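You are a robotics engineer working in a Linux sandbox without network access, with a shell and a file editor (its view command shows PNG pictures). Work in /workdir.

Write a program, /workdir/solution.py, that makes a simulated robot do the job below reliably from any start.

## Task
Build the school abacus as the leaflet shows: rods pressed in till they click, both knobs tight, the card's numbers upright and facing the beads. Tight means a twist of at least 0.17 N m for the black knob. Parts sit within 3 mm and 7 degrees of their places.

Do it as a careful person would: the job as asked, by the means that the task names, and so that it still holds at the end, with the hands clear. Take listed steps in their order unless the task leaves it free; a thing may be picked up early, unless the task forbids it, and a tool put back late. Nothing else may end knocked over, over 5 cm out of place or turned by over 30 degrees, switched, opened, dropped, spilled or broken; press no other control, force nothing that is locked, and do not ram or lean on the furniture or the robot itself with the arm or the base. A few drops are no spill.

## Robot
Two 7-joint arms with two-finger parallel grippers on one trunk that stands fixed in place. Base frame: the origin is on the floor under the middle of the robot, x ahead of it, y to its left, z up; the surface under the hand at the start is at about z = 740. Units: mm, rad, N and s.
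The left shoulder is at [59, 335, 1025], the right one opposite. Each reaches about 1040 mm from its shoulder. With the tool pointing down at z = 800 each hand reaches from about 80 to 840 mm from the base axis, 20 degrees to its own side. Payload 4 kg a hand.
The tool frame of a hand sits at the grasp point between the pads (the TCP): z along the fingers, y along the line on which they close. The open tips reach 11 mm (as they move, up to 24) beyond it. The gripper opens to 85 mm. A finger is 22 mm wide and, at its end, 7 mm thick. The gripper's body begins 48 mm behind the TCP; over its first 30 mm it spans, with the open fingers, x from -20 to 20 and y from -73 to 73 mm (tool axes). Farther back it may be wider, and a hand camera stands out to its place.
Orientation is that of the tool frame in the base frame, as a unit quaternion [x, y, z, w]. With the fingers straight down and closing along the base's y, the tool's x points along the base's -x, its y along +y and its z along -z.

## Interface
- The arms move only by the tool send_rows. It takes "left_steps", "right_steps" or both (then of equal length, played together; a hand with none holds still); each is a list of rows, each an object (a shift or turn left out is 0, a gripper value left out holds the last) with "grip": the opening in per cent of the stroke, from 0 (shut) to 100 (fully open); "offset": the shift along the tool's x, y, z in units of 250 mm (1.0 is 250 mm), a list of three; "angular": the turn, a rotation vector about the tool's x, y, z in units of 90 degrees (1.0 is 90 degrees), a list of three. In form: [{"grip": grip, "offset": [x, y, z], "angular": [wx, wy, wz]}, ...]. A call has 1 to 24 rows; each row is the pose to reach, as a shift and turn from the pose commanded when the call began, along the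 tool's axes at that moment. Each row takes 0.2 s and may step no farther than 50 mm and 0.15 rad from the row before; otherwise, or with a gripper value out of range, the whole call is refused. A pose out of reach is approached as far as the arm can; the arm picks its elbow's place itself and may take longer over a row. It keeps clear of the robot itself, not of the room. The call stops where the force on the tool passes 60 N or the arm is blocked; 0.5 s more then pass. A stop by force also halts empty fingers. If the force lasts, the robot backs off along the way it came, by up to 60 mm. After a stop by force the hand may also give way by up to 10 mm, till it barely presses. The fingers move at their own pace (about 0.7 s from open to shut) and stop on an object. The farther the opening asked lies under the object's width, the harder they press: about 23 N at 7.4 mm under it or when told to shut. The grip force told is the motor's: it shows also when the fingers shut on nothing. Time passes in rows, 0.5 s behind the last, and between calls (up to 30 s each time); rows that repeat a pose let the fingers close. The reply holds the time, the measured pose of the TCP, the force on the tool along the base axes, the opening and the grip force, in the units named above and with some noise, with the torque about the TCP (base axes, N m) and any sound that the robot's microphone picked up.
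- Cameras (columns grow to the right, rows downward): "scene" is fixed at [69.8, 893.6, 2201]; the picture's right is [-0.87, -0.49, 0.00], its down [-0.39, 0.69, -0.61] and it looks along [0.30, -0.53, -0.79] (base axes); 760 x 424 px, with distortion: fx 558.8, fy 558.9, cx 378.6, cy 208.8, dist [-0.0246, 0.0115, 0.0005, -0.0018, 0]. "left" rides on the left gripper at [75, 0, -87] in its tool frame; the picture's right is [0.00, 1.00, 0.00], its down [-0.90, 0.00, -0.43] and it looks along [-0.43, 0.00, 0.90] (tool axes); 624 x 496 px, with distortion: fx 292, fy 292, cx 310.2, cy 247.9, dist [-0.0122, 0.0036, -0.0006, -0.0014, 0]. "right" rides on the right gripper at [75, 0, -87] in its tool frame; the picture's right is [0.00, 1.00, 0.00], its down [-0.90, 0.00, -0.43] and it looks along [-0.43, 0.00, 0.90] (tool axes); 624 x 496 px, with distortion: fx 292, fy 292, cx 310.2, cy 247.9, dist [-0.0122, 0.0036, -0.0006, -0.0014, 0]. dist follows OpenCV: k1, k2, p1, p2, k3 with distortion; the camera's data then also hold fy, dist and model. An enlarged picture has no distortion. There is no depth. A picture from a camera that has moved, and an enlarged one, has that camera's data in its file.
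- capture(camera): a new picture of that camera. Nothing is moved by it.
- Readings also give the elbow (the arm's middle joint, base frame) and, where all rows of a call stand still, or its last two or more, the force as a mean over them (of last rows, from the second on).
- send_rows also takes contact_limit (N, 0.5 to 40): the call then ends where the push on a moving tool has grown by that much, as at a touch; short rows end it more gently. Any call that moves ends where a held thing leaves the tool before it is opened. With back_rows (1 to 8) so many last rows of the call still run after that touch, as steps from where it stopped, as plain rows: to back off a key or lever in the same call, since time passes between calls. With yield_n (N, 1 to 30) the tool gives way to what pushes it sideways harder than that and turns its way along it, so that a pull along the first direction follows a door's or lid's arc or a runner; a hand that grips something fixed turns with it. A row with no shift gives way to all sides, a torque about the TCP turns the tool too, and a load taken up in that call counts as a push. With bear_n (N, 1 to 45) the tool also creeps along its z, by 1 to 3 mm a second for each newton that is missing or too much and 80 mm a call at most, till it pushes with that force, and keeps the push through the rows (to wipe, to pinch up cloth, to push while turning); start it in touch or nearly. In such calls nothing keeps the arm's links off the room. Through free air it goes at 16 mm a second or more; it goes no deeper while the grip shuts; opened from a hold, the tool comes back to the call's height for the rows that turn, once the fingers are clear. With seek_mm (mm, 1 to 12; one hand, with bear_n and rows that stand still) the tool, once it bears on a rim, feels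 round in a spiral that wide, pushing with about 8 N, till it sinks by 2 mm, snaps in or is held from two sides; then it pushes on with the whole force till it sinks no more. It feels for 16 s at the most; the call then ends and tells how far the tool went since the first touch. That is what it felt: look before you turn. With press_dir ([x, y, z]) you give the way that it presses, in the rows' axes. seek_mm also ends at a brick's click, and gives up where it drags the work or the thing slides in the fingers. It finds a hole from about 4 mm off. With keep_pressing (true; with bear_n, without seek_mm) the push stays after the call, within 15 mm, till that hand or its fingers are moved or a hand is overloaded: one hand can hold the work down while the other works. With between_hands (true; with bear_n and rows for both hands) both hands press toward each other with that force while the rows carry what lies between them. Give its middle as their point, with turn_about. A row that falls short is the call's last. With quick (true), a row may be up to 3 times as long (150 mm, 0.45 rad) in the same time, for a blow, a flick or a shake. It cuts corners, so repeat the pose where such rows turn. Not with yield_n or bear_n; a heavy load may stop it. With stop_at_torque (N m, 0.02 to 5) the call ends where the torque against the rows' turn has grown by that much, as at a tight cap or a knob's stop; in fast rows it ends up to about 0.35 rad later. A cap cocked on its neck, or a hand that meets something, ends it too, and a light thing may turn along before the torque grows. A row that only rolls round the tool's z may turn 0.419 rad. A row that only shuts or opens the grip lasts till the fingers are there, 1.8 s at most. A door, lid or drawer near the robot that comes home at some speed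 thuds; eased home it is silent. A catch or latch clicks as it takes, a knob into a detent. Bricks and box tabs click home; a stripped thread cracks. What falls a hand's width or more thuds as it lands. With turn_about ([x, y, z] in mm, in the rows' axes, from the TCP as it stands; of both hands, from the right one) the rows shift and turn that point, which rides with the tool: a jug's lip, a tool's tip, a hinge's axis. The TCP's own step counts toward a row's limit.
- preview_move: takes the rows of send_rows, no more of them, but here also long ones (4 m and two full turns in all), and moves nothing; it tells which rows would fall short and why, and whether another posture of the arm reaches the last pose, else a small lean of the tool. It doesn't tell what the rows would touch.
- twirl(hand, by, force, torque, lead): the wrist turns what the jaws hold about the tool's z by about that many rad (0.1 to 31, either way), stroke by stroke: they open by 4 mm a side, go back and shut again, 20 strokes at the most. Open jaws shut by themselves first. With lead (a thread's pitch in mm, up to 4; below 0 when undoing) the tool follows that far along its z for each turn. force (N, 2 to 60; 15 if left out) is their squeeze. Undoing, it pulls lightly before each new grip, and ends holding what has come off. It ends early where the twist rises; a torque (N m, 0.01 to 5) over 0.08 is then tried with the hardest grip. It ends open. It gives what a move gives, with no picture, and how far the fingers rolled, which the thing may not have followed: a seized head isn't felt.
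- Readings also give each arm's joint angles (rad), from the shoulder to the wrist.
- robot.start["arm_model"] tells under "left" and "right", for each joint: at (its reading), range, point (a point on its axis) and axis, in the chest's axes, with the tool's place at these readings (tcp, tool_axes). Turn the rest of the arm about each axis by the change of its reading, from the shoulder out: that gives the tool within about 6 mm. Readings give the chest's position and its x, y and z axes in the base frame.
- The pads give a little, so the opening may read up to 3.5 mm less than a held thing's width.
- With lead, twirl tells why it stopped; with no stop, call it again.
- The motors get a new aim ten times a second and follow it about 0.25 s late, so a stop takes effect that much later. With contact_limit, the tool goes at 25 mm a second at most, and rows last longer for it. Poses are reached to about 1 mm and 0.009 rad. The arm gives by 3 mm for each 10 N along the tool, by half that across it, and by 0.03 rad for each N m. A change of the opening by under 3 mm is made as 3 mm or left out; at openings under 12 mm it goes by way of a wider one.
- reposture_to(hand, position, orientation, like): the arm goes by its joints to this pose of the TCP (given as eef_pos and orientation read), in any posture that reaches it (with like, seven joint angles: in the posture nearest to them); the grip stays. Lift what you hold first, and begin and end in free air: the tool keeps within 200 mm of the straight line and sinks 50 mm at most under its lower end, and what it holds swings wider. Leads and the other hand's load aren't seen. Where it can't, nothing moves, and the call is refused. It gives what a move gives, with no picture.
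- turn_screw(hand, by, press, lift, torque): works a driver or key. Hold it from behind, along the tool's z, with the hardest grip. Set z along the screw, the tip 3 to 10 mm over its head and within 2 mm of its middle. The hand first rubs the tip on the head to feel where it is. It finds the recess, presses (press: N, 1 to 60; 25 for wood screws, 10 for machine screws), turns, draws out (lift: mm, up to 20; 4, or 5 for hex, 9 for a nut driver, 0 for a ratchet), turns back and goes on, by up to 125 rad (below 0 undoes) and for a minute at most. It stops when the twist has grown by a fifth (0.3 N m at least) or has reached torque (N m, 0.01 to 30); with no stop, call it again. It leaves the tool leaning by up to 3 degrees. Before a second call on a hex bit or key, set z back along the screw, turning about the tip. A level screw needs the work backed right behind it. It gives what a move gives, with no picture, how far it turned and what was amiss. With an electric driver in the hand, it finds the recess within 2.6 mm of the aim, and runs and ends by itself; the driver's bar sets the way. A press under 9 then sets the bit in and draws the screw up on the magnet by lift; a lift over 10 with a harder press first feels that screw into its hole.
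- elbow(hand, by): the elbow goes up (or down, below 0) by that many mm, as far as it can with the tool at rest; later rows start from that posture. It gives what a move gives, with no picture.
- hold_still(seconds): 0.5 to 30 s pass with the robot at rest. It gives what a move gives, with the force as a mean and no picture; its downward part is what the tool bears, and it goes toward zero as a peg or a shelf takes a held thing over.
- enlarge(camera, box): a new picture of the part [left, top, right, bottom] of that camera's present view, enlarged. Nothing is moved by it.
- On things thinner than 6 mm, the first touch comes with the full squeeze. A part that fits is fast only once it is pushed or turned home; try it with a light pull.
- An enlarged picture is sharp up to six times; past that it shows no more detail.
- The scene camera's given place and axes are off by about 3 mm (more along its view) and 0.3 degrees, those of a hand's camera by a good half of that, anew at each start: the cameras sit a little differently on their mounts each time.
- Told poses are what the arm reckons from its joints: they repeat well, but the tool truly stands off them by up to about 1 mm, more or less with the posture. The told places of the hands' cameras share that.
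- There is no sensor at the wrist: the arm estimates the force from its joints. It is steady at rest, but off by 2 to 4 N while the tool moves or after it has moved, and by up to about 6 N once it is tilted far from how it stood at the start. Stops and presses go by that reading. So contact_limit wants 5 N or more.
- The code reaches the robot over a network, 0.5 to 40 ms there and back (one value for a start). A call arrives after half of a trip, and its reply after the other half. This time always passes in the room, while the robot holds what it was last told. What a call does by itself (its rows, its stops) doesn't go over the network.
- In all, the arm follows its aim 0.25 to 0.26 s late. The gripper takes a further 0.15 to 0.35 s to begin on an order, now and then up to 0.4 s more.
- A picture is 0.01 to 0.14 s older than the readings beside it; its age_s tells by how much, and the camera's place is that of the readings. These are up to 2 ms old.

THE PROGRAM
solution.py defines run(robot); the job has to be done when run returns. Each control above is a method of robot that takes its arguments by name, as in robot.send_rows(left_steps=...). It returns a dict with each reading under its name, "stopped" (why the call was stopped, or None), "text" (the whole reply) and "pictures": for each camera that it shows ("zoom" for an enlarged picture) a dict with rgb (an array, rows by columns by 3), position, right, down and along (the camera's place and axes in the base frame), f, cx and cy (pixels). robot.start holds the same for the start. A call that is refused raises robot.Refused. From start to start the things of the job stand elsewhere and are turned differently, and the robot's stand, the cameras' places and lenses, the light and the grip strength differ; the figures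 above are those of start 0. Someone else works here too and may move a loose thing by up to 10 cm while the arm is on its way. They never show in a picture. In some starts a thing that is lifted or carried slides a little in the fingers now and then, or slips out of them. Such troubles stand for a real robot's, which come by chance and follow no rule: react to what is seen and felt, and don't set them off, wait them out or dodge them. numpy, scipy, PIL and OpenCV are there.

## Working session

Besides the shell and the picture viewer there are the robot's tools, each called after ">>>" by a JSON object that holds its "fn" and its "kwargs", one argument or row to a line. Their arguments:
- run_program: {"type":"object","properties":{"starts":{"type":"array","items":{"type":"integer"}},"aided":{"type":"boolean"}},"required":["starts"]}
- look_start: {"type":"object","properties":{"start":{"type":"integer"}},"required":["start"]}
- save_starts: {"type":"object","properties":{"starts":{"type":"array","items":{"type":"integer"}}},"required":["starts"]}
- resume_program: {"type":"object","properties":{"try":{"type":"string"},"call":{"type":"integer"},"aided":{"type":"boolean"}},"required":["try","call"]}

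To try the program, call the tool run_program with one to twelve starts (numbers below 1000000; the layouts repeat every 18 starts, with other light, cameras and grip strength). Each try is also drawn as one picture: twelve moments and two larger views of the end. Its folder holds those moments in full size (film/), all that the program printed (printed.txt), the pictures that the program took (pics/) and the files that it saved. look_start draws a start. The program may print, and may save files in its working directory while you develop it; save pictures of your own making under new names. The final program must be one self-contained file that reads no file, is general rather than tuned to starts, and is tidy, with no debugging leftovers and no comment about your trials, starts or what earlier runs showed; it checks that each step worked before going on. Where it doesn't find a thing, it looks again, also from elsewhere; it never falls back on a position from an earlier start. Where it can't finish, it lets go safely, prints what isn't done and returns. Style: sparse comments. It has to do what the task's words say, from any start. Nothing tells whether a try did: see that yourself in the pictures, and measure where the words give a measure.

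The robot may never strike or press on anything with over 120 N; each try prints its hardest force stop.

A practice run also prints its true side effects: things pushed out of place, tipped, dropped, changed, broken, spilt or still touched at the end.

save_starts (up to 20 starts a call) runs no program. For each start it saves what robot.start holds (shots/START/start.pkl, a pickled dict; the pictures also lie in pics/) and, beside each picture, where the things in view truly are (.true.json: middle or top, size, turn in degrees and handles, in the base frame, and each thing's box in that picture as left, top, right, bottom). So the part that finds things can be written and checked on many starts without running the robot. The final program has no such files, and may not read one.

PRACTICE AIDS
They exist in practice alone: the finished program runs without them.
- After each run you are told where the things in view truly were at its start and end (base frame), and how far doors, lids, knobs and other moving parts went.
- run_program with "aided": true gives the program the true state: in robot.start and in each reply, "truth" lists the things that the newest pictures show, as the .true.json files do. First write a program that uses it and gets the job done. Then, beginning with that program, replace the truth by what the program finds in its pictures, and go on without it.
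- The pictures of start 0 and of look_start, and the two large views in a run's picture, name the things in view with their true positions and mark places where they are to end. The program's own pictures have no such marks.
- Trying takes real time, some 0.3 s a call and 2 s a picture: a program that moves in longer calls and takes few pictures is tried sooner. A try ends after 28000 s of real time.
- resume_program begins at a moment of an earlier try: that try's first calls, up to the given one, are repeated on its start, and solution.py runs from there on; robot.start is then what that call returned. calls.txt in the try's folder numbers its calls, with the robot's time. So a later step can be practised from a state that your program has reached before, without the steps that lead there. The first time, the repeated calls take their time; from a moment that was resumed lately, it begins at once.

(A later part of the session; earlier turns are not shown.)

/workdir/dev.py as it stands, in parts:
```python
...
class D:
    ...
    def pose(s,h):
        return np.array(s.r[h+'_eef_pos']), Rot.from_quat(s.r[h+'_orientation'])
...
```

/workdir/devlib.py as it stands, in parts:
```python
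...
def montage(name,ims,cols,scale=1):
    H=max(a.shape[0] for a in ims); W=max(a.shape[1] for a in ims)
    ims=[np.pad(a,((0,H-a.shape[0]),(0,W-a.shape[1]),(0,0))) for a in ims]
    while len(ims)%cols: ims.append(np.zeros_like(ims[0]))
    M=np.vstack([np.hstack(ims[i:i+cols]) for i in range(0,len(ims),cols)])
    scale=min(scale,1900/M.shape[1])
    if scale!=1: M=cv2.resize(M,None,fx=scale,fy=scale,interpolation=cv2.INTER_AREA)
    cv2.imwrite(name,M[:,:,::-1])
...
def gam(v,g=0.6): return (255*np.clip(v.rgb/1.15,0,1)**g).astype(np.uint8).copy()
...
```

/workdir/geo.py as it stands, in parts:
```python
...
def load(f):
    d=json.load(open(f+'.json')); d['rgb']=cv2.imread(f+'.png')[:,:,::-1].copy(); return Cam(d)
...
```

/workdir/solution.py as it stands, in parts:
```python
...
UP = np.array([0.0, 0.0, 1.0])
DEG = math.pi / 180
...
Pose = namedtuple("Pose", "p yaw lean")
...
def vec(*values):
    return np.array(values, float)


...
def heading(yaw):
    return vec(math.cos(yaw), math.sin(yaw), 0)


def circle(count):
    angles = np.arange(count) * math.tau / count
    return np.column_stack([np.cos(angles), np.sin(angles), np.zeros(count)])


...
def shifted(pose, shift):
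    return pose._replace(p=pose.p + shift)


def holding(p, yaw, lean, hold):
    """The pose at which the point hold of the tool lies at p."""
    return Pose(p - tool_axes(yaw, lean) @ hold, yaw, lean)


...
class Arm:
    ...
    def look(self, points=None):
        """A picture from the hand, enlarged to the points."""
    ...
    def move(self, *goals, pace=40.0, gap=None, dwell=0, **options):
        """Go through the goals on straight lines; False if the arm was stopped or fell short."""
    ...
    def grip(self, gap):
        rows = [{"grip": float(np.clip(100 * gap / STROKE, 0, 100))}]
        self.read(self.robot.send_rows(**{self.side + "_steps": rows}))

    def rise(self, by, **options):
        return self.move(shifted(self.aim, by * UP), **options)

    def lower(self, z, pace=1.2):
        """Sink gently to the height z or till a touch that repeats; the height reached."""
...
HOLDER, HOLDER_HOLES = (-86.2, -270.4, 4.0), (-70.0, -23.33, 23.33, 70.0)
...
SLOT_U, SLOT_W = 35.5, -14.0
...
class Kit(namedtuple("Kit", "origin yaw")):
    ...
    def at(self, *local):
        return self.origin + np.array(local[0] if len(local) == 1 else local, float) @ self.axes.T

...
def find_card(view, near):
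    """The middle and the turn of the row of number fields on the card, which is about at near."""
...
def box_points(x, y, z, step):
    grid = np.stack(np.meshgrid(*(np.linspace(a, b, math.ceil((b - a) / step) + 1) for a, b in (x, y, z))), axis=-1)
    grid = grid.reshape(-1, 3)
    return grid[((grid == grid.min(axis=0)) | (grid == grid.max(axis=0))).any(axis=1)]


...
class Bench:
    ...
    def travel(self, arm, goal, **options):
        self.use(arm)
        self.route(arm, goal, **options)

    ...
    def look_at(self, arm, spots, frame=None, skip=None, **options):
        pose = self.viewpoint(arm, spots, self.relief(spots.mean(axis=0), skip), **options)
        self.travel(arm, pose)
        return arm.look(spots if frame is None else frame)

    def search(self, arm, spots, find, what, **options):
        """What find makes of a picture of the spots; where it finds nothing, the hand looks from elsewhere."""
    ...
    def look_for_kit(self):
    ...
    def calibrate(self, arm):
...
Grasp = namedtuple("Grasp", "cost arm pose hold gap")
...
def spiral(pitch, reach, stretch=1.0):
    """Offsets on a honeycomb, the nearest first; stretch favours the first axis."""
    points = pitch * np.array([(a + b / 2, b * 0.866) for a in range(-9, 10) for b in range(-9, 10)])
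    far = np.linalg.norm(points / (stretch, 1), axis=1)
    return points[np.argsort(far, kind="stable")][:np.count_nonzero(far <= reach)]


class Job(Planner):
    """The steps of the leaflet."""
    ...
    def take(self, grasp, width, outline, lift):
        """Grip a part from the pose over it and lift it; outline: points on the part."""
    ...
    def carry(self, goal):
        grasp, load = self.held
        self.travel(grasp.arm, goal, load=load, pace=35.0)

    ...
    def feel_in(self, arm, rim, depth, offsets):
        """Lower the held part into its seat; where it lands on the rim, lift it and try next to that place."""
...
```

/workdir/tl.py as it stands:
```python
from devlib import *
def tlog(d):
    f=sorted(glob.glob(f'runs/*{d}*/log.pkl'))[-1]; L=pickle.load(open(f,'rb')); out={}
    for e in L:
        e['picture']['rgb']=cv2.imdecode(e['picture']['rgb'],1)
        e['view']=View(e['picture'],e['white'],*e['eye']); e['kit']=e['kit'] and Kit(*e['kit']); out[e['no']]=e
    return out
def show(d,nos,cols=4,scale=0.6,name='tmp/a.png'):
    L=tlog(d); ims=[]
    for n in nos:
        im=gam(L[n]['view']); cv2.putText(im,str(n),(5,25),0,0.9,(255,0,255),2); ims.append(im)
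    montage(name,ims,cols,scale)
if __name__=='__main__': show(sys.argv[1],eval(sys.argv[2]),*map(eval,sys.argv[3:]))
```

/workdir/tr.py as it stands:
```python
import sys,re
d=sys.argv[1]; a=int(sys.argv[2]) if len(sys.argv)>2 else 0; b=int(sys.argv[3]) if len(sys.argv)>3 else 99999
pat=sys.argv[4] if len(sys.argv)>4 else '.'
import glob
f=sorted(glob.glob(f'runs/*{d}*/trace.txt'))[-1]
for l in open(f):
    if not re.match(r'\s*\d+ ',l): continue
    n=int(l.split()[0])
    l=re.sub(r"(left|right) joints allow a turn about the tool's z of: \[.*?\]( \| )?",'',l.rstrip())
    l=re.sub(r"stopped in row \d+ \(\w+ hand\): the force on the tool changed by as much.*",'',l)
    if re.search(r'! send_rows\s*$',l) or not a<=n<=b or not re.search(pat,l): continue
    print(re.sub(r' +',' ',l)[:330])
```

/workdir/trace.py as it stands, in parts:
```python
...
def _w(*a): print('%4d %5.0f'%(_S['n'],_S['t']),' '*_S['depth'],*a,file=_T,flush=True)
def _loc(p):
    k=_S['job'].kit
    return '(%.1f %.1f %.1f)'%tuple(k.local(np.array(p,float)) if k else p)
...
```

View /workdir/start0/pics/000_scene.png

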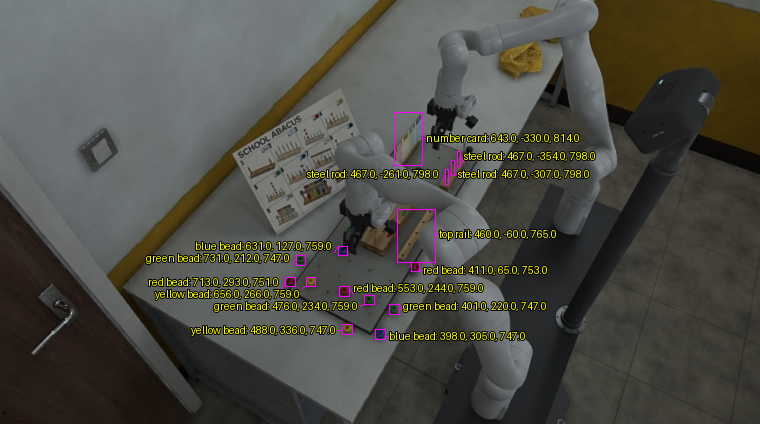

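```bash
cd /workdir && python3 tr.py 016_start23 40 135 | cut -c1-250 | head -90; echo; python3 tr.py 016_start21 0 9999 | tail -25 | cut -c1-330; tail -5 runs/016_start21/calls.txt | cut -c1-600
```

```text
 40 82 lower = (1.2 71.5 72.9) z847.7 (asked 844.8) F[-1. -1.3 7.9] gap6.0
 40 82 feel_in = (1.2 71.5 72.9)
 41 84 grip = 24 -> 24.0 sq0 at (1.2 71.5 73.0) F[ 0.1 -1.7 2.2]
 42 85 attempt standing the yellow column's rod . yellow
 44 88 orient = left pic44 [552.36 139.91 774.79] 0.17
 45 91 take G[l c0.0 (-87.5 -246.3 64.0) y-90 l0 hold[0. 0. 8.] gap24] 6 . 34
 47 94 grip = 0 -> 6.0 sq28 at (-87.7 -246.0 64.0) F[-1.6 -0.8 1.4]
 48 95 carry (-0.0 24.0 98.0) y-90 l0
 49 99 feel_in l 860.79 13 .
 52 106 lower = (-0.1 24.1 72.6) z847.4 (asked 844.8) F[-1. -0.3 6.4] gap6.0
 52 106 feel_in = (-0.1 24.1 72.6)
 53 108 grip = 24 -> 24.0 sq0 at (-0.2 24.2 72.7) F[-0.6 -1.3 0.7]
 54 108 attempt standing the green column's rod . green
 56 110 orient = left pic56 [552.03 139.32 774.79] 0.07
 57 114 take G[l c0.0 (-86.7 -292.5 64.0) y-90 l0 hold[0. 0. 8.] gap24] 6 . 34
 59 117 grip = 0 -> 6.0 sq29 at (-87.0 -292.2 64.9) F[-0.7 -1.8 2. ]
 60 118 carry (-0.0 -24.0 98.0) y-90 l0
 61 120 ! send_rows stopped in row 5 (left hand): the held thing left the tool; the commanded pose is now the measured one
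 61 120 XX carry Trouble('the arm was stopped on its way')
 61 120 let_go
 62 121 grip = 24 -> 24.0 sq0 at (-73.4 -251.7 165.3) F[-0.2 -1. 0.4]
 63 123 take G[l c0.0 (-86.7 -292.5 64.0) y-90 l0 hold[0. 0. 8.] gap24] 6 . 34
 65 126 grip = 0 -> 6.0 sq29 at (-87.1 -292.3 64.2) F[-1.4 -1.7 1.7]
 66 128 carry (-0.0 -24.0 98.0) y-90 l0
 67 131 feel_in l 860.79 13 .
 70 139 lower = (0.2 -23.8 73.2) z848.0 (asked 844.8) F[-1.8 -1.2 6.7] gap6.0
 70 139 feel_in = (0.2 -23.8 73.2)
 71 140 grip = 24 -> 24.0 sq0 at (0.1 -23.7 73.3) F[-0.8 -1.6 1.3]
 72 141 attempt standing the blue column's rod . blue
 75 149 orient = right pic75 [551.6 140.18 774.24] 0.16
 76 153 take G[r c0.0 (-86.8 -339.9 64.5) y90 l0 hold[0. 0. 8.] gap24] 6 . 34
 78 158 grip = 0 -> 6.0 sq28 at (-87.6 -340.6 64.4) F[-0.5 0.7 -0.1]
 79 159 carry (-0.0 -72.0 98.0) y90 l0
 80 163 ! send_rows heard: snap
 80 163 feel_in r 860.24 13 .
 82 165 lower = (0.2 -72.2 95.7) z869.9 (asked 844.2) F[-0.8 0.9 0.2] gap6.0
 86 171 lower = (0.1 -73.4 102.6) z876.8 (asked 853.9) F[-1.6 -0.8 0.9] gap6.0
 90 178 lower = (0.1 -71.2 102.9) z877.1 (asked 860.8) F[-0.1 0.9 -1.2] gap6.0
 94 183 lower = (0.7 -72.7 102.7) z876.9 (asked 861.1) F[-1.1 -1. -2. ] gap6.0
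 98 188 lower = (-0.9 -72.0 103.2) z877.4 (asked 861.1) F[ 0.6 -0.2 -1.2] gap6.0
 102 192 lower = (0.6 -71.5 102.9) z877.1 (asked 861.4) F[-0.8 0. -1.7] gap6.0
 106 197 lower = (-0.8 -71.6 103.0) z877.2 (asked 861.4) F[-1.2 -0.1 -1.7] gap6.0
 110 202 lower = (0.5 -74.2 103.3) z877.5 (asked 861.4) F[-0.4 0.7 -1.6] gap6.0
 114 206 lower = (-0.3 -73.4 103.1) z877.3 (asked 861.5) F[-0.2 -0.5 -2.8] gap6.0
 118 212 lower = (0.3 -70.1 103.1) z877.3 (asked 861.5) F[-0.7 -0.4 -1.9] gap6.0
 122 218 lower = (-0.8 -71.1 103.1) z877.3 (asked 861.5) F[-0.3 0.7 -1.9] gap6.0
 126 222 lower = (0.3 -73.9 103.3) z877.5 (asked 861.5) F[ 0.9 -1.7 -2.3] gap6.0
 130 227 lower = (-0.5 -70.1 103.3) z877.5 (asked 861.5) F[-0.7 -0.6 -2.6] gap6.0
 134 232 lower = (1.9 -72.0 103.8) z878.0 (asked 861.5) F[-2. -0.2 -0.7] gap6.0

 154 313 carry (0.0 72.0 115.3) y45 l0
 156 318 track pic156 -> red(1.4 72.9 100.2) t3/-135 0.27 d=[1.1 1.1 2. ] err=[1.4 1. 2.7] t0
 156 318 feel_in r 876.86 14 .
 159 325 lower = (0.6 71.8 85.1) z859.7 (asked 859.9) F[ 0.3 -0.2 1.7] gap25.5
 159 325 feel_in = (0.6 71.8 85.1)
 160 327 lower = (-0.0 71.7 54.6) z829.2 (asked 829.2) F[-0.3 -0.6 1.5] gap25.5
 161 327 track pic161 -> red(3.6 75.4 43.4) t5/-135 0.21 d=[3.7 3.7 6.1] err=[4.7 3.4 7. ] t0
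 162 328 grip = 36 -> 36.0 sq0 at (-0.0 71.8 54.6) F[-0.4 -0.5 1.7]
 165 332 orient = right pic165 [602.76 -10.7 774.56] -0.14
 165 332 track pic165 -> red(0.0 72.0 42.0) t0/0 0.09 d=[0. 0. 7.] err=[ 0.9 -0.7 7.5] t0
 165 332 attempt threading yellow bead 1 . yellow 1
 166 340 ! send_rows right hand out of reach, approached as far as the arm can: row 12 (row 12: joint 6, 7 at its end (1 is at the shoulder); short by 22.0 mm and 0.017 rad) | 
 166 340 let_go
 167 344 ! send_rows right hand out of reach, approached as far as the arm can: row 1 (row 1: joint 6, 7 at its end (1 is at the shoulder); short by 36.0 mm and 0.035 rad) | 
 167 344 let_go
 168 349 ! send_rows right hand out of reach, approached as far as the arm can: row 1 (row 1: joint 6, 7 at its end (1 is at the shoulder); short by 35.0 mm and 0.035 rad) | 
 168 349 let_go
 169 355 ! send_rows right hand out of reach, approached as far as the arm can: row 1 (row 1: joint 6, 7 at its end (1 is at the shoulder); short by 35.0 mm and 0.035 rad) | 
 169 355 let_go
 170 360 ! send_rows right hand out of reach, approached as far as the arm can: row 1 (row 1: joint 6, 7 at its end (1 is at the shoulder); short by 34.0 mm and 0.035 rad) | 
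 170 360 let_go
 171 363 ! send_rows right hand out of reach, approached as far as the arm can: row 1 (row 1: joint 6, 7 at its end (1 is at the shoulder); short by 34.0 mm and 0.035 rad) | 
 171 363 let_go
 171 363 XX attempt Trouble('threading yellow bead 1 did not come off')
 172 364 ! send_rows right hand out of reach, approached as far as the arm can: row 1 (row 1: joint 6, 7 at its end (1 is at the shoulder); short by 34.0 mm and 0.035 rad) | 
168 349.4 s send_rows
169 354.7 s send_rows
170 359.5 s send_rows
171 363.2 s send_rows
172 364.0 s send_rows
```

```bash
cd /workdir && python3 - <<'E'
import pickle,numpy as np
s=pickle.load(open('shots/0/start.pkl','rb'))
for side in ('left','right'):
    m=s['arm_model'][side]
    for k,v in m.items(): print(side,k,np.round(v,3).tolist())
print(s['text'][:1500])
E
```

```text
left at [-0.109, 0.419, -0.556, 1.428, 0.222, 1.356, 2.686]
left range [[-3.054, 3.054], [-2.199, 2.199], [-3.054, 3.054], [0.035, 2.531], [-3.054, 3.054], [-2.042, 2.042], [-3.054, 3.054]]
left point [[60.0, 330.0, -128.4], [59.4, 335.3, 0.0], [143.7, 351.0, 192.2], [226.3, 354.6, 385.8], [406.8, 259.4, 343.0], [499.7, 213.8, 320.5], [499.9, 213.6, 153.1]]
left axis [[0.0, 0.0, -1.0], [-0.109, 0.994, 0.0], [0.404, 0.044, 0.914], [0.387, 0.897, -0.214], [0.878, -0.429, -0.212], [0.439, 0.898, 0.0], [0.001, -0.0, -1.0]]Traceback (most recent call last):
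  File "<stdin>", line 5, in <module>
    return _wrapfunc(a, 'round', decimals=decimals, out=out)
    return _wrapit(obj, method, *args, **kwds)
    result = getattr(arr, method)(*args, **kwds)
numpy._core._exceptions._UFuncOutputCastingError: Cannot cast ufunc 'multiply' output from dtype('float64') to dtype('bool') with casting rule 'same_kind'
```

```bash
cd /workdir && cat runs/016_start19/printed.txt | cut -c1-400 | tail -20; python3 tr.py 016_start19 395 999 | cut -c1-420 | tail -75
```

```text
threading red bead 1: the part has been moved
real 4004 sim 1133.8 calls 431
 395 894 carry (-0.0 118.0 128.2) y-7 l0
 398 900 track pic398 -> knob(-1.8 117.4 110.7) t3/173 0.69 d=[-1.8 0.2 -0.4]
 401 905 lower = (-0.8 112.3 116.5) z890.6 (asked 884.3) F[-0.3 -0.3 0.5] gap24.8
 403 906 feel_in l 890.60 3.50 .
 405 909 lower = (1.3 118.3 112.6) z886.7 (asked 884.1) F[2.3 0.8 3.4] gap24.8
 405 909 feel_in = (1.3 118.3 112.6)
 406 973 ! twirl fingers rolled: 16.057 | strokes: 6
 408 1045 ! twirl fingers rolled: 15.708 | strokes: 6
 410 1093 ! twirl fingers rolled: 5.864 | strokes: 5 | stopped: the twist at the wrist rose to the torque asked for
 411 1094 attempt standing the card in its slot .
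 414 1102 orient = right pic414 [601.51 -61.67 774.04] 0.03
 416 1104 find_card pic416 -> K(96.3 -269.5 90.4) 0.06
 417 1109 take G[r c0.0 (93.8 -269.5 92.7) y90 l0 hold[ 0. 0. 12.] gap20] 3 . 20
 419 1112 grip = 0 -> 3.2 sq30 at (91.4 -269.2 92.7) F[-4.5 -0.1 1.5]
 420 1113 carry (35.5 -0.0 126.7) y90 l0
 422 1117 feel_in r 888.74 14 .
 425 1124 lower = (35.4 0.1 100.7) z874.7 (asked 871.7) F[-1.1 -2. 5.4] gap2.9
 425 1124 feel_in = (35.4 0.1 100.7)
 427 1126 grip = 14 -> 14.1 sq0 at (36.2 0.1 100.3) F[-0.3 -1.7 1.8]
 430 1130 find_card pic430 -> K(43.1 -0.1 99.0) 0.04
```

```bash
cd /workdir && cat > exp_card.py <<'E'


def run(robot):
    J=Job(robot); J.look_for_kit(); arm=J.right; J.calibrate(arm); kit=J.kit
    rng=np.random.default_rng(int(kit.origin[0]*10))
    def truth(name):
        r=robot.capture(camera=arm.side); T=[t for t in r['truth'] if name in t['name']]
        if not T: r=robot.capture(camera='scene'); T=[t for t in r['truth'] if name in t['name']]
        return T
    def rep(tag): _w('CARD',tag,[(_loc(t['centre']),t['tilt']) for t in truth('card')])
    card=Kit(kit.at(92,-270,90.7),kit.yaw)
    spots=card.at(box_points((-12,-10),(-100,100),(-18,18),300))
    card=J.search(arm,spots,lambda view:find_card(view,card),'card',near=170,tilt=25*DEG,sides=[-heading(card.yaw)])
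    card=Kit(vec(*card.origin[:2],kit.origin[2]+90.7),kit.yaw)
    lean=0.0 if kit.origin[0]<610 else 10*DEG*0
    hold=vec(0,0,0)
    g=Grasp(0,arm,holding(card.at(-3.5,0,-13),kit.yaw+90*DEG,0.0,hold),hold,20)
    J.travel(arm,shifted(g.pose,60*UP),gap=20); J.take(g,3,card.at(box_points((-5,0),(-95,95),(-112.7,12.3),8)),20); J.card='in hand'
    above=holding(kit.at(SLOT_U,0,99.7+12),kit.yaw+90*DEG,0.0,hold); J.carry(above)
    J.feel_in(arm,above.p[2]-12,14,spiral(1.2,3.0)); seat=arm.p.copy(); U=heading(kit.yaw)
    for k,(du,press) in enumerate([(0,0.8),(0,0),(1.2,0.5),(-1.2,0.5),(0,0.5),(2.0,0.5)]):
        if k:
            arm.move(Pose(vec(*above.p[:2],seat[2]),above.yaw,0.0),pace=10,gap=26); arm.grip(0)
        arm.rise(3); arm.move(Pose(vec(*(above.p+du*U)[:2],arm.aim.p[2]),above.yaw,0.0)); arm.lower(seat[2]-4); arm.rise(press) if press else None
        rep('held %s %s'%(du,press)); arm.grip(26); rep('open'); robot.hold_still(seconds=4); rep('4s'); robot.hold_still(seconds=12); rep('16s')
        arm.rise(8,pace=4)
    J.held=None; J.card='fitted'; arm.rise(50,pace=15)
    H=Kit(kit.at(HOLDER),kit.yaw)
    for k,h in enumerate(HOLDER_HOLES[::-1]):
        hold=vec(0,0,0); g=Grasp(0,arm,holding(H.at(0.7,h,34),kit.yaw+90*DEG,0.0,hold),hold,24)
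        try:
            J.travel(arm,shifted(g.pose,70*UP),gap=24); J.take(g,6,H.at(box_points((-4,4),(h-4,h+4),(-26,66),8)),34); J.spare_rods.remove(h)
            s=[0.85,0.6,0.4,0.2][k]; p=(1-s)*g.pose.p+s*kit.at(0,72-48*k,0); p[2]=kit.origin[2]+170
            J.carry(Pose(p,g.pose.yaw,0.0)); J.held=None; arm.move(shifted(arm.aim,vec(10,40,0)),pace=8,gap=24)
        except Trouble as e: _w('TROUBLE',e); J.held=None; arm.grip(24)
    robot.hold_still(seconds=3)
    for u,v in ((-160,-200),(60,-200),(-160,100),(60,100)):
        eye=kit.at(u,v,350); pose=holding(eye,kit.yaw+0.6*(v>0),25*DEG,arm.eye_at)
        try: J.travel(arm,pose); arm.look()
        except Trouble: pass
    r=robot.capture(camera='scene'); T=[t for t in r['truth'] if 'rod' in t['name']]+[t for e in _LOG[-4:] for t in e['truth'] if 'rod' in t['name']]
    T={tuple(t['centre']):t for t in T}.values()
    for t in T:
        _w('ROD',_loc(t['centre']),t); p=np.array(t['centre'],float); poses=[]
        if p[2]>700:
            try:
                for k in range(2): J.look_at(arm,p+55*circle(8),unlike=poses); poses.append(arm.aim)
            except Trouble: pass
E
cat src/*.py exp_card.py trace.py > solution.py
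```

```text
(no output)
```

>>> {"fn": "run_program", "kwargs": {
  "starts": [18,19,21,23],
  "aided": true
}}

```text
start 18: the program ran to its end; ended at 273 s after 152 calls; force stops 0; side effects: none; picture: runs/018_start18/film.png
truly, at the start (base frame, mm): red bead middle [553.0, 244.0, 759.0], turned -9.0 degrees; red bead middle [713.0, 293.0, 751.0], turned 56.0 degrees; red bead middle [411.0, 65.0, 753.0], turned -75.0 degrees; yellow bead middle [488.0, 336.0, 747.0], turned 134.0 degrees; yellow bead middle [656.0, 266.0, 759.0], turned 162.0 degrees; green bead middle [731.0, 212.0, 747.0], turned 38.0 degrees; green bead middle [401.0, 220.0, 747.0], turned 69.0 degrees; green bead middle [476.0, 234.0, 759.0], turned 78.0 degrees; green bead middle [648.0, 48.0, 759.0], turned 95.0 degrees; blue bead middle [398.0, 305.0, 747.0], turned -116.0 degrees; blue bead middle [631.0, 127.0, 759.0], turned 88.0 degrees; top rail middle [460.0, -60.0, 765.0], turned -90.0 degrees; number card middle [643.0, -330.0, 814.0], turned -90.0 degrees; steel rod middle [467.0, -261.0, 798.0], turned -90.0 degrees; steel rod middle [467.0, -307.0, 798.0], turned -90.0 degrees; steel rod middle [467.0, -354.0, 798.0], turned -90.0 degrees
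truly, at the end (base frame, mm): red bead middle [553.0, 244.0, 759.0], turned -9.0 degrees; red bead middle [713.0, 293.0, 751.0], turned 56.0 degrees; red bead middle [411.0, 65.0, 752.0], turned -75.0 degrees; yellow bead middle [488.0, 336.0, 747.0], turned 134.0 degrees; yellow bead middle [656.0, 266.0, 759.0], turned 162.0 degrees; green bead middle [731.0, 212.0, 747.0], turned 38.0 degrees; green bead middle [401.0, 220.0, 747.0], turned 69.0 degrees; green bead middle [476.0, 234.0, 759.0], turned 78.0 degrees; green bead middle [648.0, 48.0, 759.0], turned 95.0 degrees; blue bead middle [398.0, 305.0, 747.0], turned -116.0 degrees; blue bead middle [631.0, 127.0, 759.0], turned 88.0 degrees; top rail middle [459.0, -60.0, 765.0], turned -90.0 degrees; number card middle [593.0, -59.0, 822.0], turned -90.0 degrees; steel rod middle [572.0, -22.0, 815.0], turned -80.0 degrees; steel rod middle [498.0, -81.0, 775.0], turned 38.0 degrees; steel rod middle [541.0, -236.0, 755.0], turned 117.0 degrees
real 413 sim 272.8 calls 152

start 19: the program ran to its end; ended at 275 s after 153 calls; force stops 0; side effects: none; picture: runs/018_start19/film.png
truly, at the start (base frame, mm): red bead middle [548.0, 156.0, 759.0], turned -8.0 degrees; red bead middle [781.0, 230.0, 747.0], turned -179.0 degrees; red bead middle [485.0, 365.0, 747.0], turned -101.0 degrees; yellow bead middle [599.0, 346.0, 747.0], turned 136.0 degrees; yellow bead middle [496.0, 175.0, 759.0], turned 156.0 degrees; green bead middle [731.0, 313.0, 759.0], turned -148.0 degrees; green bead middle [492.0, 292.0, 759.0], turned -46.0 degrees; green bead middle [650.0, 366.0, 747.0], turned -119.0 degrees; green bead middle [721.0, 63.0, 759.0], turned 87.0 degrees; blue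 bead middle [720.0, -68.0, 759.0], turned -62.0 degrees; blue bead middle [690.0, 154.0, 759.0], turned -23.0 degrees; top rail middle [510.0, -60.0, 765.0], turned -90.0 degrees; number card middle [693.0, -330.0, 814.0], turned -90.0 degrees; steel rod middle [516.0, -261.0, 798.0], turned -90.0 degrees; steel rod middle [516.0, -307.0, 798.0], turned -90.0 degrees; steel rod middle [516.0, -354.0, 798.0], turned -90.0 degrees
truly, at the end (base frame, mm): red bead middle [548.0, 156.0, 759.0], turned -8.0 degrees; red bead middle [781.0, 230.0, 747.0], turned -179.0 degrees; red bead middle [485.0, 365.0, 747.0], turned -101.0 degrees; yellow bead middle [599.0, 346.0, 747.0], turned 136.0 degrees; yellow bead middle [496.0, 175.0, 759.0], turned 156.0 degrees; green bead middle [731.0, 313.0, 759.0], turned -148.0 degrees; green bead middle [492.0, 292.0, 759.0], turned -46.0 degrees; green bead middle [650.0, 366.0, 747.0], turned -119.0 degrees; green bead middle [721.0, 63.0, 759.0], turned 87.0 degrees; blue bead middle [720.0, -68.0, 759.0], turned -62.0 degrees; blue bead middle [690.0, 154.0, 759.0], turned -23.0 degrees; top rail middle [510.0, -60.0, 765.0], turned -90.0 degrees; number card middle [643.0, -59.0, 822.0], turned -90.0 degrees; steel rod middle [618.0, -70.0, 777.0], turned -158.0 degrees; steel rod middle [507.0, -121.0, 773.0], turned -122.0 degrees; steel rod middle [534.0, -188.0, 755.0], turned -164.0 degrees
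real 460 sim 275.0 calls 153

start 21: the program ran to its end; ended at 279 s after 152 calls; force stops 0; side effects: none; picture: runs/018_start21/film.png
truly, at the start (base frame, mm): red bead middle [710.0, 96.0, 759.0], turned -39.0 degrees; red bead middle [799.0, 235.0, 747.0], turned -123.0 degrees; red bead middle [461.0, 163.0, 753.0], turned 77.0 degrees; yellow bead middle [631.0, 155.0, 759.0], turned -88.0 degrees; yellow bead middle [640.0, 294.0, 759.0], turned -170.0 degrees; green bead middle [770.0, 298.0, 747.0], turned -101.0 degrees; green bead middle [678.0, 246.0, 759.0], turned 87.0 degrees; green bead middle [524.0, 290.0, 759.0], turned 143.0 degrees; green bead middle [477.0, 394.0, 747.0], turned 162.0 degrees; blue bead middle [601.0, 384.0, 747.0], turned 59.0 degrees; blue bead middle [694.0, 302.0, 759.0], turned 17.0 degrees; top rail middle [510.0, -10.0, 765.0], turned -90.0 degrees; number card middle [693.0, -280.0, 814.0], turned -90.0 degrees; steel rod middle [517.0, -211.0, 798.0], turned -90.0 degrees; steel rod middle [517.0, -257.0, 798.0], turned -90.0 degrees; steel rod middle [517.0, -304.0, 798.0], turned -90.0 degrees
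truly, at the end (base frame, mm): red bead middle [710.0, 96.0, 759.0], turned -39.0 degrees; red bead middle [799.0, 235.0, 747.0], turned -123.0 degrees; red bead middle [461.0, 163.0, 752.0], turned 75.0 degrees; yellow bead middle [631.0, 155.0, 759.0], turned -88.0 degrees; yellow bead middle [640.0, 294.0, 759.0], turned -170.0 degrees; green bead middle [770.0, 298.0, 747.0], turned -101.0 degrees; green bead middle [678.0, 246.0, 759.0], turned 87.0 degrees; green bead middle [524.0, 290.0, 759.0], turned 143.0 degrees; green bead middle [477.0, 394.0, 747.0], turned 162.0 degrees; blue bead middle [601.0, 384.0, 747.0], turned 59.0 degrees; blue bead middle [694.0, 302.0, 759.0], turned 17.0 degrees; top rail middle [510.0, -10.0, 765.0], turned -90.0 degrees; number card middle [632.0, -9.0, 822.0], turned -90.0 degrees; steel rod middle [607.0, -28.0, 777.0], turned -165.0 degrees; steel rod middle [558.0, -75.0, 776.0], turned 85.0 degrees; steel rod middle [552.0, -133.0, 755.0], turned 4.0 degrees
real 490 sim 279.1 calls 152

start 23: the program crashed; ended at 42 s after 19 calls; force stops 0; side effects: abacus card is still touched; picture: runs/018_start23/film.png
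truly, at the start (base frame, mm): red bead middle [657.0, 223.0, 759.0], turned -155.0 degrees; red bead middle [709.0, 447.0, 753.0], turned -83.0 degrees; red bead middle [472.0, 327.0, 759.0], turned -169.0 degrees; yellow bead middle [566.0, 535.0, 753.0], turned 178.0 degrees; yellow bead middle [544.0, 320.0, 759.0], turned -5.0 degrees; green bead middle [698.0, 530.0, 752.0], turned -120.0 degrees; green bead middle [639.0, 502.0, 759.0], turned 107.0 degrees; green bead middle [398.0, 313.0, 747.0], turned 99.0 degrees; green bead middle [639.0, 351.0, 759.0], turned -26.0 degrees; blue bead middle [388.0, 202.0, 747.0], turned -61.0 degrees; blue bead middle [514.0, 532.0, 752.0], turned 107.0 degrees; top rail middle [460.0, 140.0, 765.0], turned -90.0 degrees; number card middle [643.0, -130.0, 814.0], turned -90.0 degrees; steel rod middle [466.0, -61.0, 798.0], turned -90.0 degrees; steel rod middle [466.0, -107.0, 798.0], turned -90.0 degrees; steel rod middle [466.0, -154.0, 798.0], turned -90.0 degrees
truly, at the end (base frame, mm): red bead middle [657.0, 223.0, 759.0], turned -155.0 degrees; red bead middle [709.0, 447.0, 753.0], turned -83.0 degrees; red bead middle [472.0, 327.0, 759.0], turned -169.0 degrees; yellow bead middle [566.0, 535.0, 753.0], turned 178.0 degrees; yellow bead middle [544.0, 320.0, 759.0], turned -5.0 degrees; green bead middle [698.0, 530.0, 752.0], turned -120.0 degrees; green bead middle [639.0, 502.0, 759.0], turned 107.0 degrees; green bead middle [398.0, 313.0, 747.0], turned 99.0 degrees; green bead middle [639.0, 351.0, 759.0], turned -26.0 degrees; blue bead middle [388.0, 202.0, 747.0], turned -61.0 degrees; blue bead middle [514.0, 532.0, 752.0], turned 107.0 degrees; top rail middle [460.0, 140.0, 765.0],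 turned -90.0 degrees; number card middle [578.0, 125.0, 935.0], turned -90.0 degrees; steel rod middle [466.0, -61.0, 798.0], turned -90.0 degrees; steel rod middle [466.0, -107.0, 798.0], turned -90.0 degrees; steel rod middle [466.0, -154.0, 798.0], turned -90.0 degrees
real 51 sim 41.7 calls 19
Traceback (most recent call last):
  File "solution.py", line 1467, in run
    try: _run(_Robot(robot))
         ~~~~^^^^^^^^^^^^^^^
  File "solution.py", line 1352, in run
    above=holding(kit.at(SLOT_U,0,99.7+12),kit.yaw+90*DEG,0.0,hold); J.carry(above)
                                                                     ~~~~~~~^^^^^^^
  File "solution.py", line 1446, in g
    try: r=f(s,*a,**k)
           ~^^^^^^^^^^
  File "solution.py", line 1070, in carry
    self.travel(grasp.arm, goal, load=load, pace=35.0)
    ~~~~~~~~~~~^^^^^^^^^^^^^^^^^^^^^^^^^^^^^^^^^^^^^^^
  File "solution.py", line 722, in travel
    self.route(arm, goal, **options)
    ~~~~~~~~~~^^^^^^^^^^^^^^^^^^^^^^
  File "solution.py", line 752, in route
    raise Trouble("the arm was stopped on its way")
<run_path>.Trouble: the arm was stopped on its way
```

```bash
cd /workdir; for s in 18 19 21; do echo == $s; python3 tr.py 018_start$s 0 999 "CARD|TROUBLE|ROD|left the|out of" | cut -c1-200 | awk '{ if ($3=="CARD" && $4!="held") printf " | %s %s %s %s %s", $4,$5,$6,$7,$8; else printf "\n%s", $0 }'; echo; done; python3 tr.py 018_start23 8 99 | cut -c1-300
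```

```text
== 18

 25 41 CARD held 0 0.8 [('(35.1 0.9 49.0)', 0)] | open [('(40.1 0.9 48.0)', 6)] | 4s [('(40.1 0.9 48.0)', 6)] | 16s [('(40.1 0.9 48.0)', 6)]
 38 65 CARD held 0 0 [('(36.1 0.9 48.0)', 0)] | open [('(30.1 0.9 48.0)', 6)] | 4s [('(30.1 0.9 48.0)', 6)] | 16s [('(30.1 0.9 48.0)', 6)]
 53 93 CARD held 1.2 0.5 [('(36.1 -0.1 49.0)', 0)] | open [('(41.1 -0.1 48.0)', 6)] | 4s [('(41.1 -0.1 48.0)', 6)] | 16s [('(41.1 -0.1 48.0)', 6)]
 68 120 CARD held -1.2 0.5 [('(35.1 -0.1 48.0)', 0)] | open [('(35.1 -0.1 48.0)', 0)] | 4s [('(35.1 -0.1 48.0)', 0)] | 16s [('(35.1 -0.1 48.0)', 0)]
 83 147 CARD held 0 0.5 [('(35.1 0.9 48.0)', 0)] | open [('(30.1 0.9 48.0)', 6)] | 4s [('(30.1 0.9 48.0)', 6)] | 16s [('(30.1 0.9 48.0)', 6)]
 98 174 CARD held 2.0 0.5 [('(36.1 0.9 49.0)', 0)] | open [('(37.1 0.9 48.0)', 1)] | 4s [('(37.1 0.9 48.0)', 1)] | 16s [('(37.1 0.9 48.0)', 1)]
 140 259 ROD (20.1 37.9 41.0) {'name': 'steel rod', 'centre': [572.0, -22.0, 815.0], 'size': [6.0, 6.0, 92.0], 'yaw': -80.0, 'tilt': 29, 'foot_top_z': [773.0, 857.0]}
 144 264 ROD (-53.9 -21.1 1.0) {'name': 'steel rod', 'centre': [498.0, -81.0, 775.0], 'size': [6.0, 6.0, 92.0], 'yaw': 38.0, 'tilt': 93, 'foot_top_z': [769.0, 781.0]}
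 148 268 ROD (-10.8 -176.1 -19.0) {'name': 'steel rod', 'centre': [541.0, -236.0, 755.0], 'size': [6.0, 6.0, 92.0], 'yaw': 117.0, 'tilt': 90, 'foot_top_z': [751.0, 759.0]}
== 19

 25 42 CARD held 0 0.8 [('(35.7 0.8 47.9)', 0)] | open [('(29.7 0.8 47.9)', 6)] | 4s [('(29.7 0.8 47.9)', 6)] | 16s [('(29.7 0.8 47.9)', 6)]
 39 68 CARD held 0 0 [('(35.7 0.8 47.9)', 0)] | open [('(29.7 0.8 47.9)', 6)] | 4s [('(29.7 0.8 47.9)', 6)] | 16s [('(29.7 0.8 47.9)', 6)]
 54 95 CARD held 1.2 0.5 [('(35.7 0.8 47.9)', 0)] | open [('(39.7 0.8 47.9)', 4)] | 4s [('(40.7 0.8 47.9)', 6)] | 16s [('(40.7 0.8 47.9)', 6)]
 69 122 CARD held -1.2 0.5 [('(34.7 1.8 47.9)', 0)] | open [('(31.7 1.8 47.9)', 3)] | 4s [('(29.7 1.8 47.9)', 6)] | 16s [('(29.7 1.8 47.9)', 6)]
 84 149 CARD held 0 0.5 [('(34.7 1.8 47.9)', 0)] | open [('(40.7 1.8 47.9)', 6)] | 4s [('(40.7 1.8 47.9)', 6)] | 16s [('(40.7 1.8 47.9)', 6)]
 99 176 CARD held 2.0 0.5 [('(35.7 1.8 47.9)', 0)] | open [('(29.7 1.8 47.9)', 5)] | 4s [('(29.7 1.8 47.9)', 5)] | 16s [('(29.7 1.8 47.9)', 5)]
 141 261 ROD (15.7 -9.2 2.9) {'name': 'steel rod', 'centre': [618.0, -70.0, 777.0], 'size': [6.0, 6.0, 92.0], 'yaw': -158.0, 'tilt': 90, 'foot_top_z': [773.0, 781.0]}
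 145 267 ROD (-95.4 -60.0 -1.1) {'name': 'steel rod', 'centre': [507.0, -121.0, 773.0], 'size': [6.0, 6.0, 92.0], 'yaw': -122.0, 'tilt': 90, 'foot_top_z': [769.0, 777.0]}
 149 271 ROD (-68.5 -127.1 -19.1) {'name': 'steel rod', 'centre': [534.0, -188.0, 755.0], 'size': [6.0, 6.0, 92.0], 'yaw': -164.0, 'tilt': 90, 'foot_top_z': [751.0, 759.0]}
== 21

 25 42 CARD held 0 0.8 [('(35.7 1.6 47.7)', 0)] | open [('(29.7 1.6 47.7)', 6)] | 4s [('(29.7 1.6 47.7)', 6)] | 16s [('(29.7 1.6 47.7)', 6)]
 38 67 CARD held 0 0 [('(35.7 1.6 47.7)', 0)] | open [('(40.7 1.6 47.7)', 6)] | 4s [('(40.7 1.6 47.7)', 6)] | 16s [('(40.7 1.6 47.7)', 6)]
 53 94 CARD held 1.2 0.5 [('(35.7 1.6 47.7)', 0)] | open [('(29.7 1.6 47.7)', 6)] | 4s [('(29.7 1.6 47.7)', 6)] | 16s [('(29.7 1.6 47.7)', 6)]
 68 121 CARD held -1.2 0.5 [('(34.7 1.6 47.7)', 0)] | open [('(29.7 1.6 47.7)', 6)] | 4s [('(29.7 1.6 47.7)', 6)] | 16s [('(29.7 1.6 47.7)', 6)]
 83 149 CARD held 0 0.5 [('(35.7 1.6 47.7)', 0)] | open [('(29.7 1.6 47.7)', 6)] | 4s [('(29.7 1.6 47.7)', 6)] | 16s [('(29.7 1.6 47.7)', 6)]
 98 177 CARD held 2.0 0.5 [('(35.7 1.6 48.7)', 0)] | open [('(30.7 1.6 47.7)', 5)] | 4s [('(30.7 1.6 47.7)', 5)] | 16s [('(30.7 1.6 47.7)', 5)]
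 140 261 ROD (4.6 -17.3 2.7) {'name': 'steel rod', 'centre': [607.0, -28.0, 777.0], 'size': [6.0, 6.0, 92.0], 'yaw': -165.0, 'tilt': 90, 'foot_top_z': [773.0, 781.0]}
 144 268 ROD (-44.4 -64.3 1.7) {'name': 'steel rod', 'centre': [558.0, -75.0, 776.0], 'size': [6.0, 6.0, 92.0], 'yaw': 85.0, 'tilt': 86, 'foot_top_z': [769.0, 783.0]}
 148 272 ROD (-50.5 -122.2 -19.3) {'name': 'steel rod', 'centre': [552.0, -133.0, 755.0], 'size': [6.0, 6.0, 92.0], 'yaw': 4.0, 'tilt': 90, 'foot_top_z': [751.0, 759.0]}
 11 20 calibrate = right [-1.3 -0.7 0.7] [551.3 140.25 773.74] 0.08
 13 24 find_card pic13 -> K(91.8 -270.0 90.6) 0.07
 14 28 take G[r c0.0 (88.3 -270.0 77.7) y90 l0 hold[0. 0. 0.] gap20] 3 . 20
 16 33 grip = 0 -> 2.8 sq25 at (88.4 -269.9 77.3) F[-2. 0.4 1.6]
 17 35 carry (35.5 0.0 111.7) y90 l0
 19 42 ! send_rows right hand out of reach, approached as far as the arm can: row 2 (row 2: joint 4 at its end (1 is at the shoulder); short by 17.0 mm and 0.0 rad) | 
 19 42 XX carry Trouble('the arm was stopped on its way')
```

```bash
cd /workdir && python3 - <<'E'
from tl import *
ims=[]
for d in ('018_start18','018_start19','018_start21'):
    L=tlog(d); ks=sorted(L); print(d,ks[-12:])
    pick=[ks[-10],ks[-9],ks[-6],ks[-4],ks[-2]]
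    for n in pick:
        im=gam(L[n]['view']); cv2.putText(im,str(n),(5,25),0,0.9,(255,0,255),2); ims.append(im)
montage('tmp/a.png',ims,5,0.62)
E
```

```text
018_start18 [10, 12, 133, 135, 137, 139, 142, 144, 146, 148, 150, 152]
018_start19 [10, 12, 134, 136, 138, 140, 143, 145, 147, 149, 151, 153]
018_start21 [10, 12, 133, 135, 137, 139, 142, 144, 146, 148, 150, 152]
```

View /workdir/tmp/a.png

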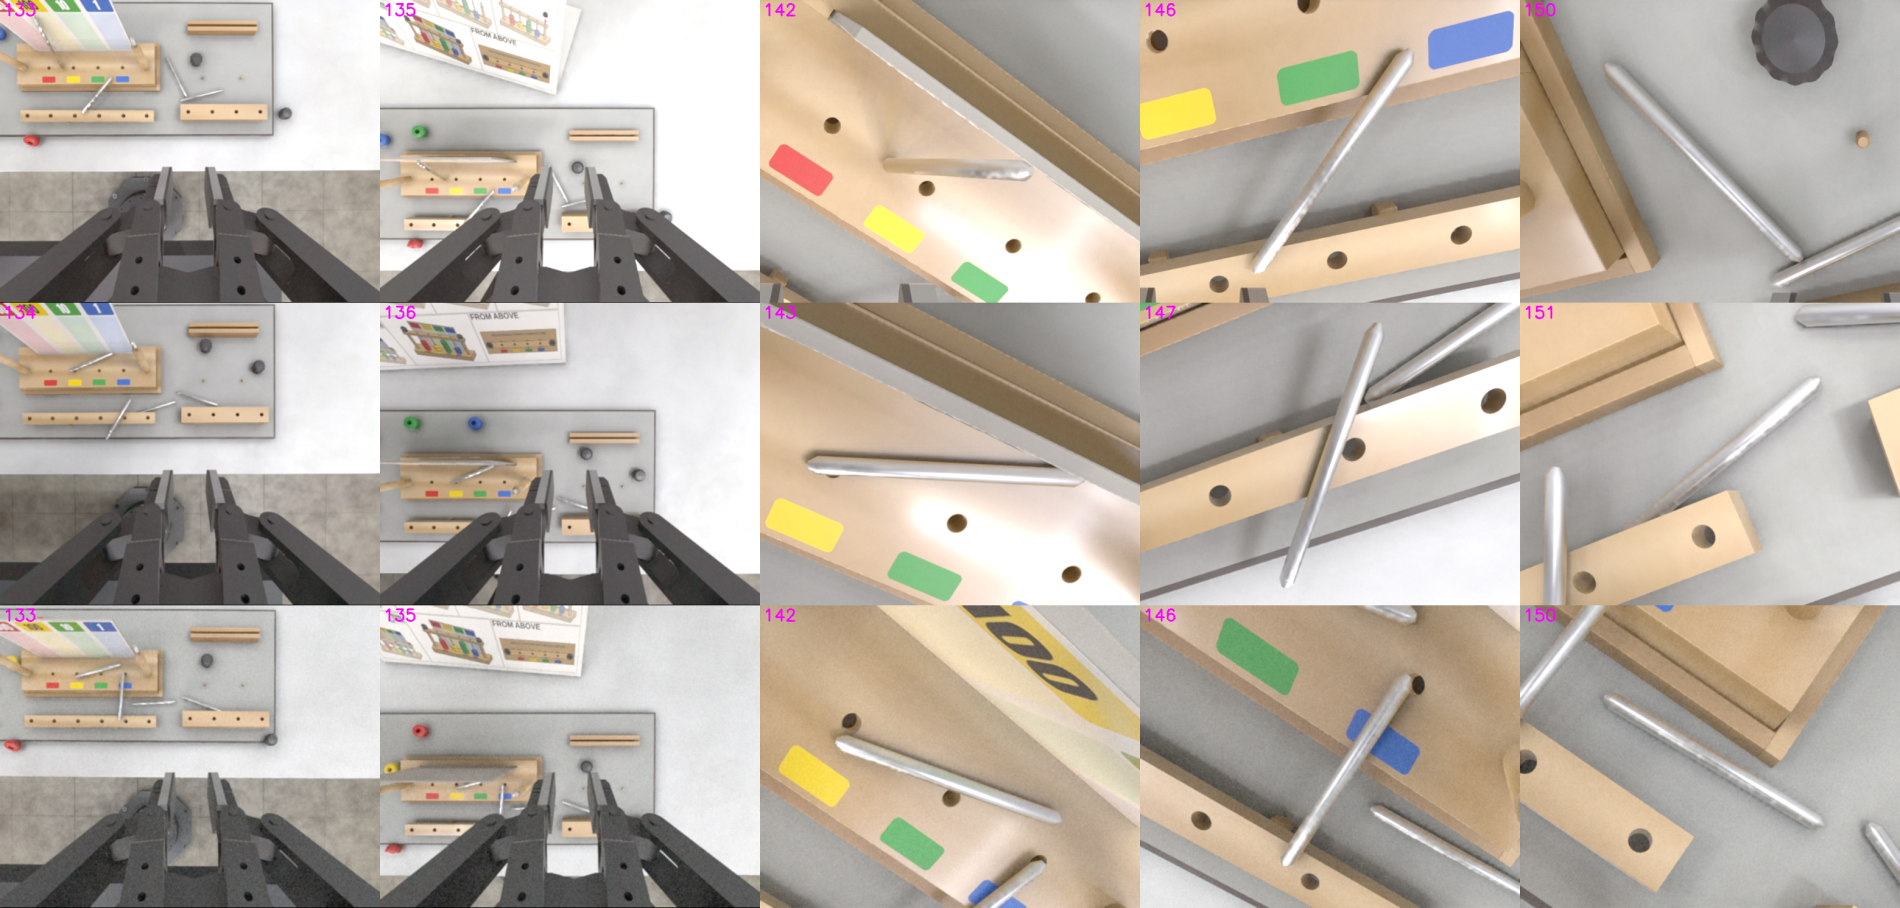

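```bash
cd /workdir && python3 - <<'E'
from tl import *
ims=[]
for d,n in (('018_start18',146),('018_start19',147),('018_start21',150),('018_start21',142)):
    L=tlog(d); ims.append(gam(L[n]['view'],1.0))
montage('tmp/a.png',[cv2.resize(i,None,fx=1.45,fy=1.45,interpolation=cv2.INTER_CUBIC) for i in ims],2,1)
E
ls pics tmp | head -60
```

```text
pics:

tmp:
a.png
b.png
c.png
col.py
f0.txt
f1.txt
grip.py
scenes0.png
scenes1.png
scenes2.png
```

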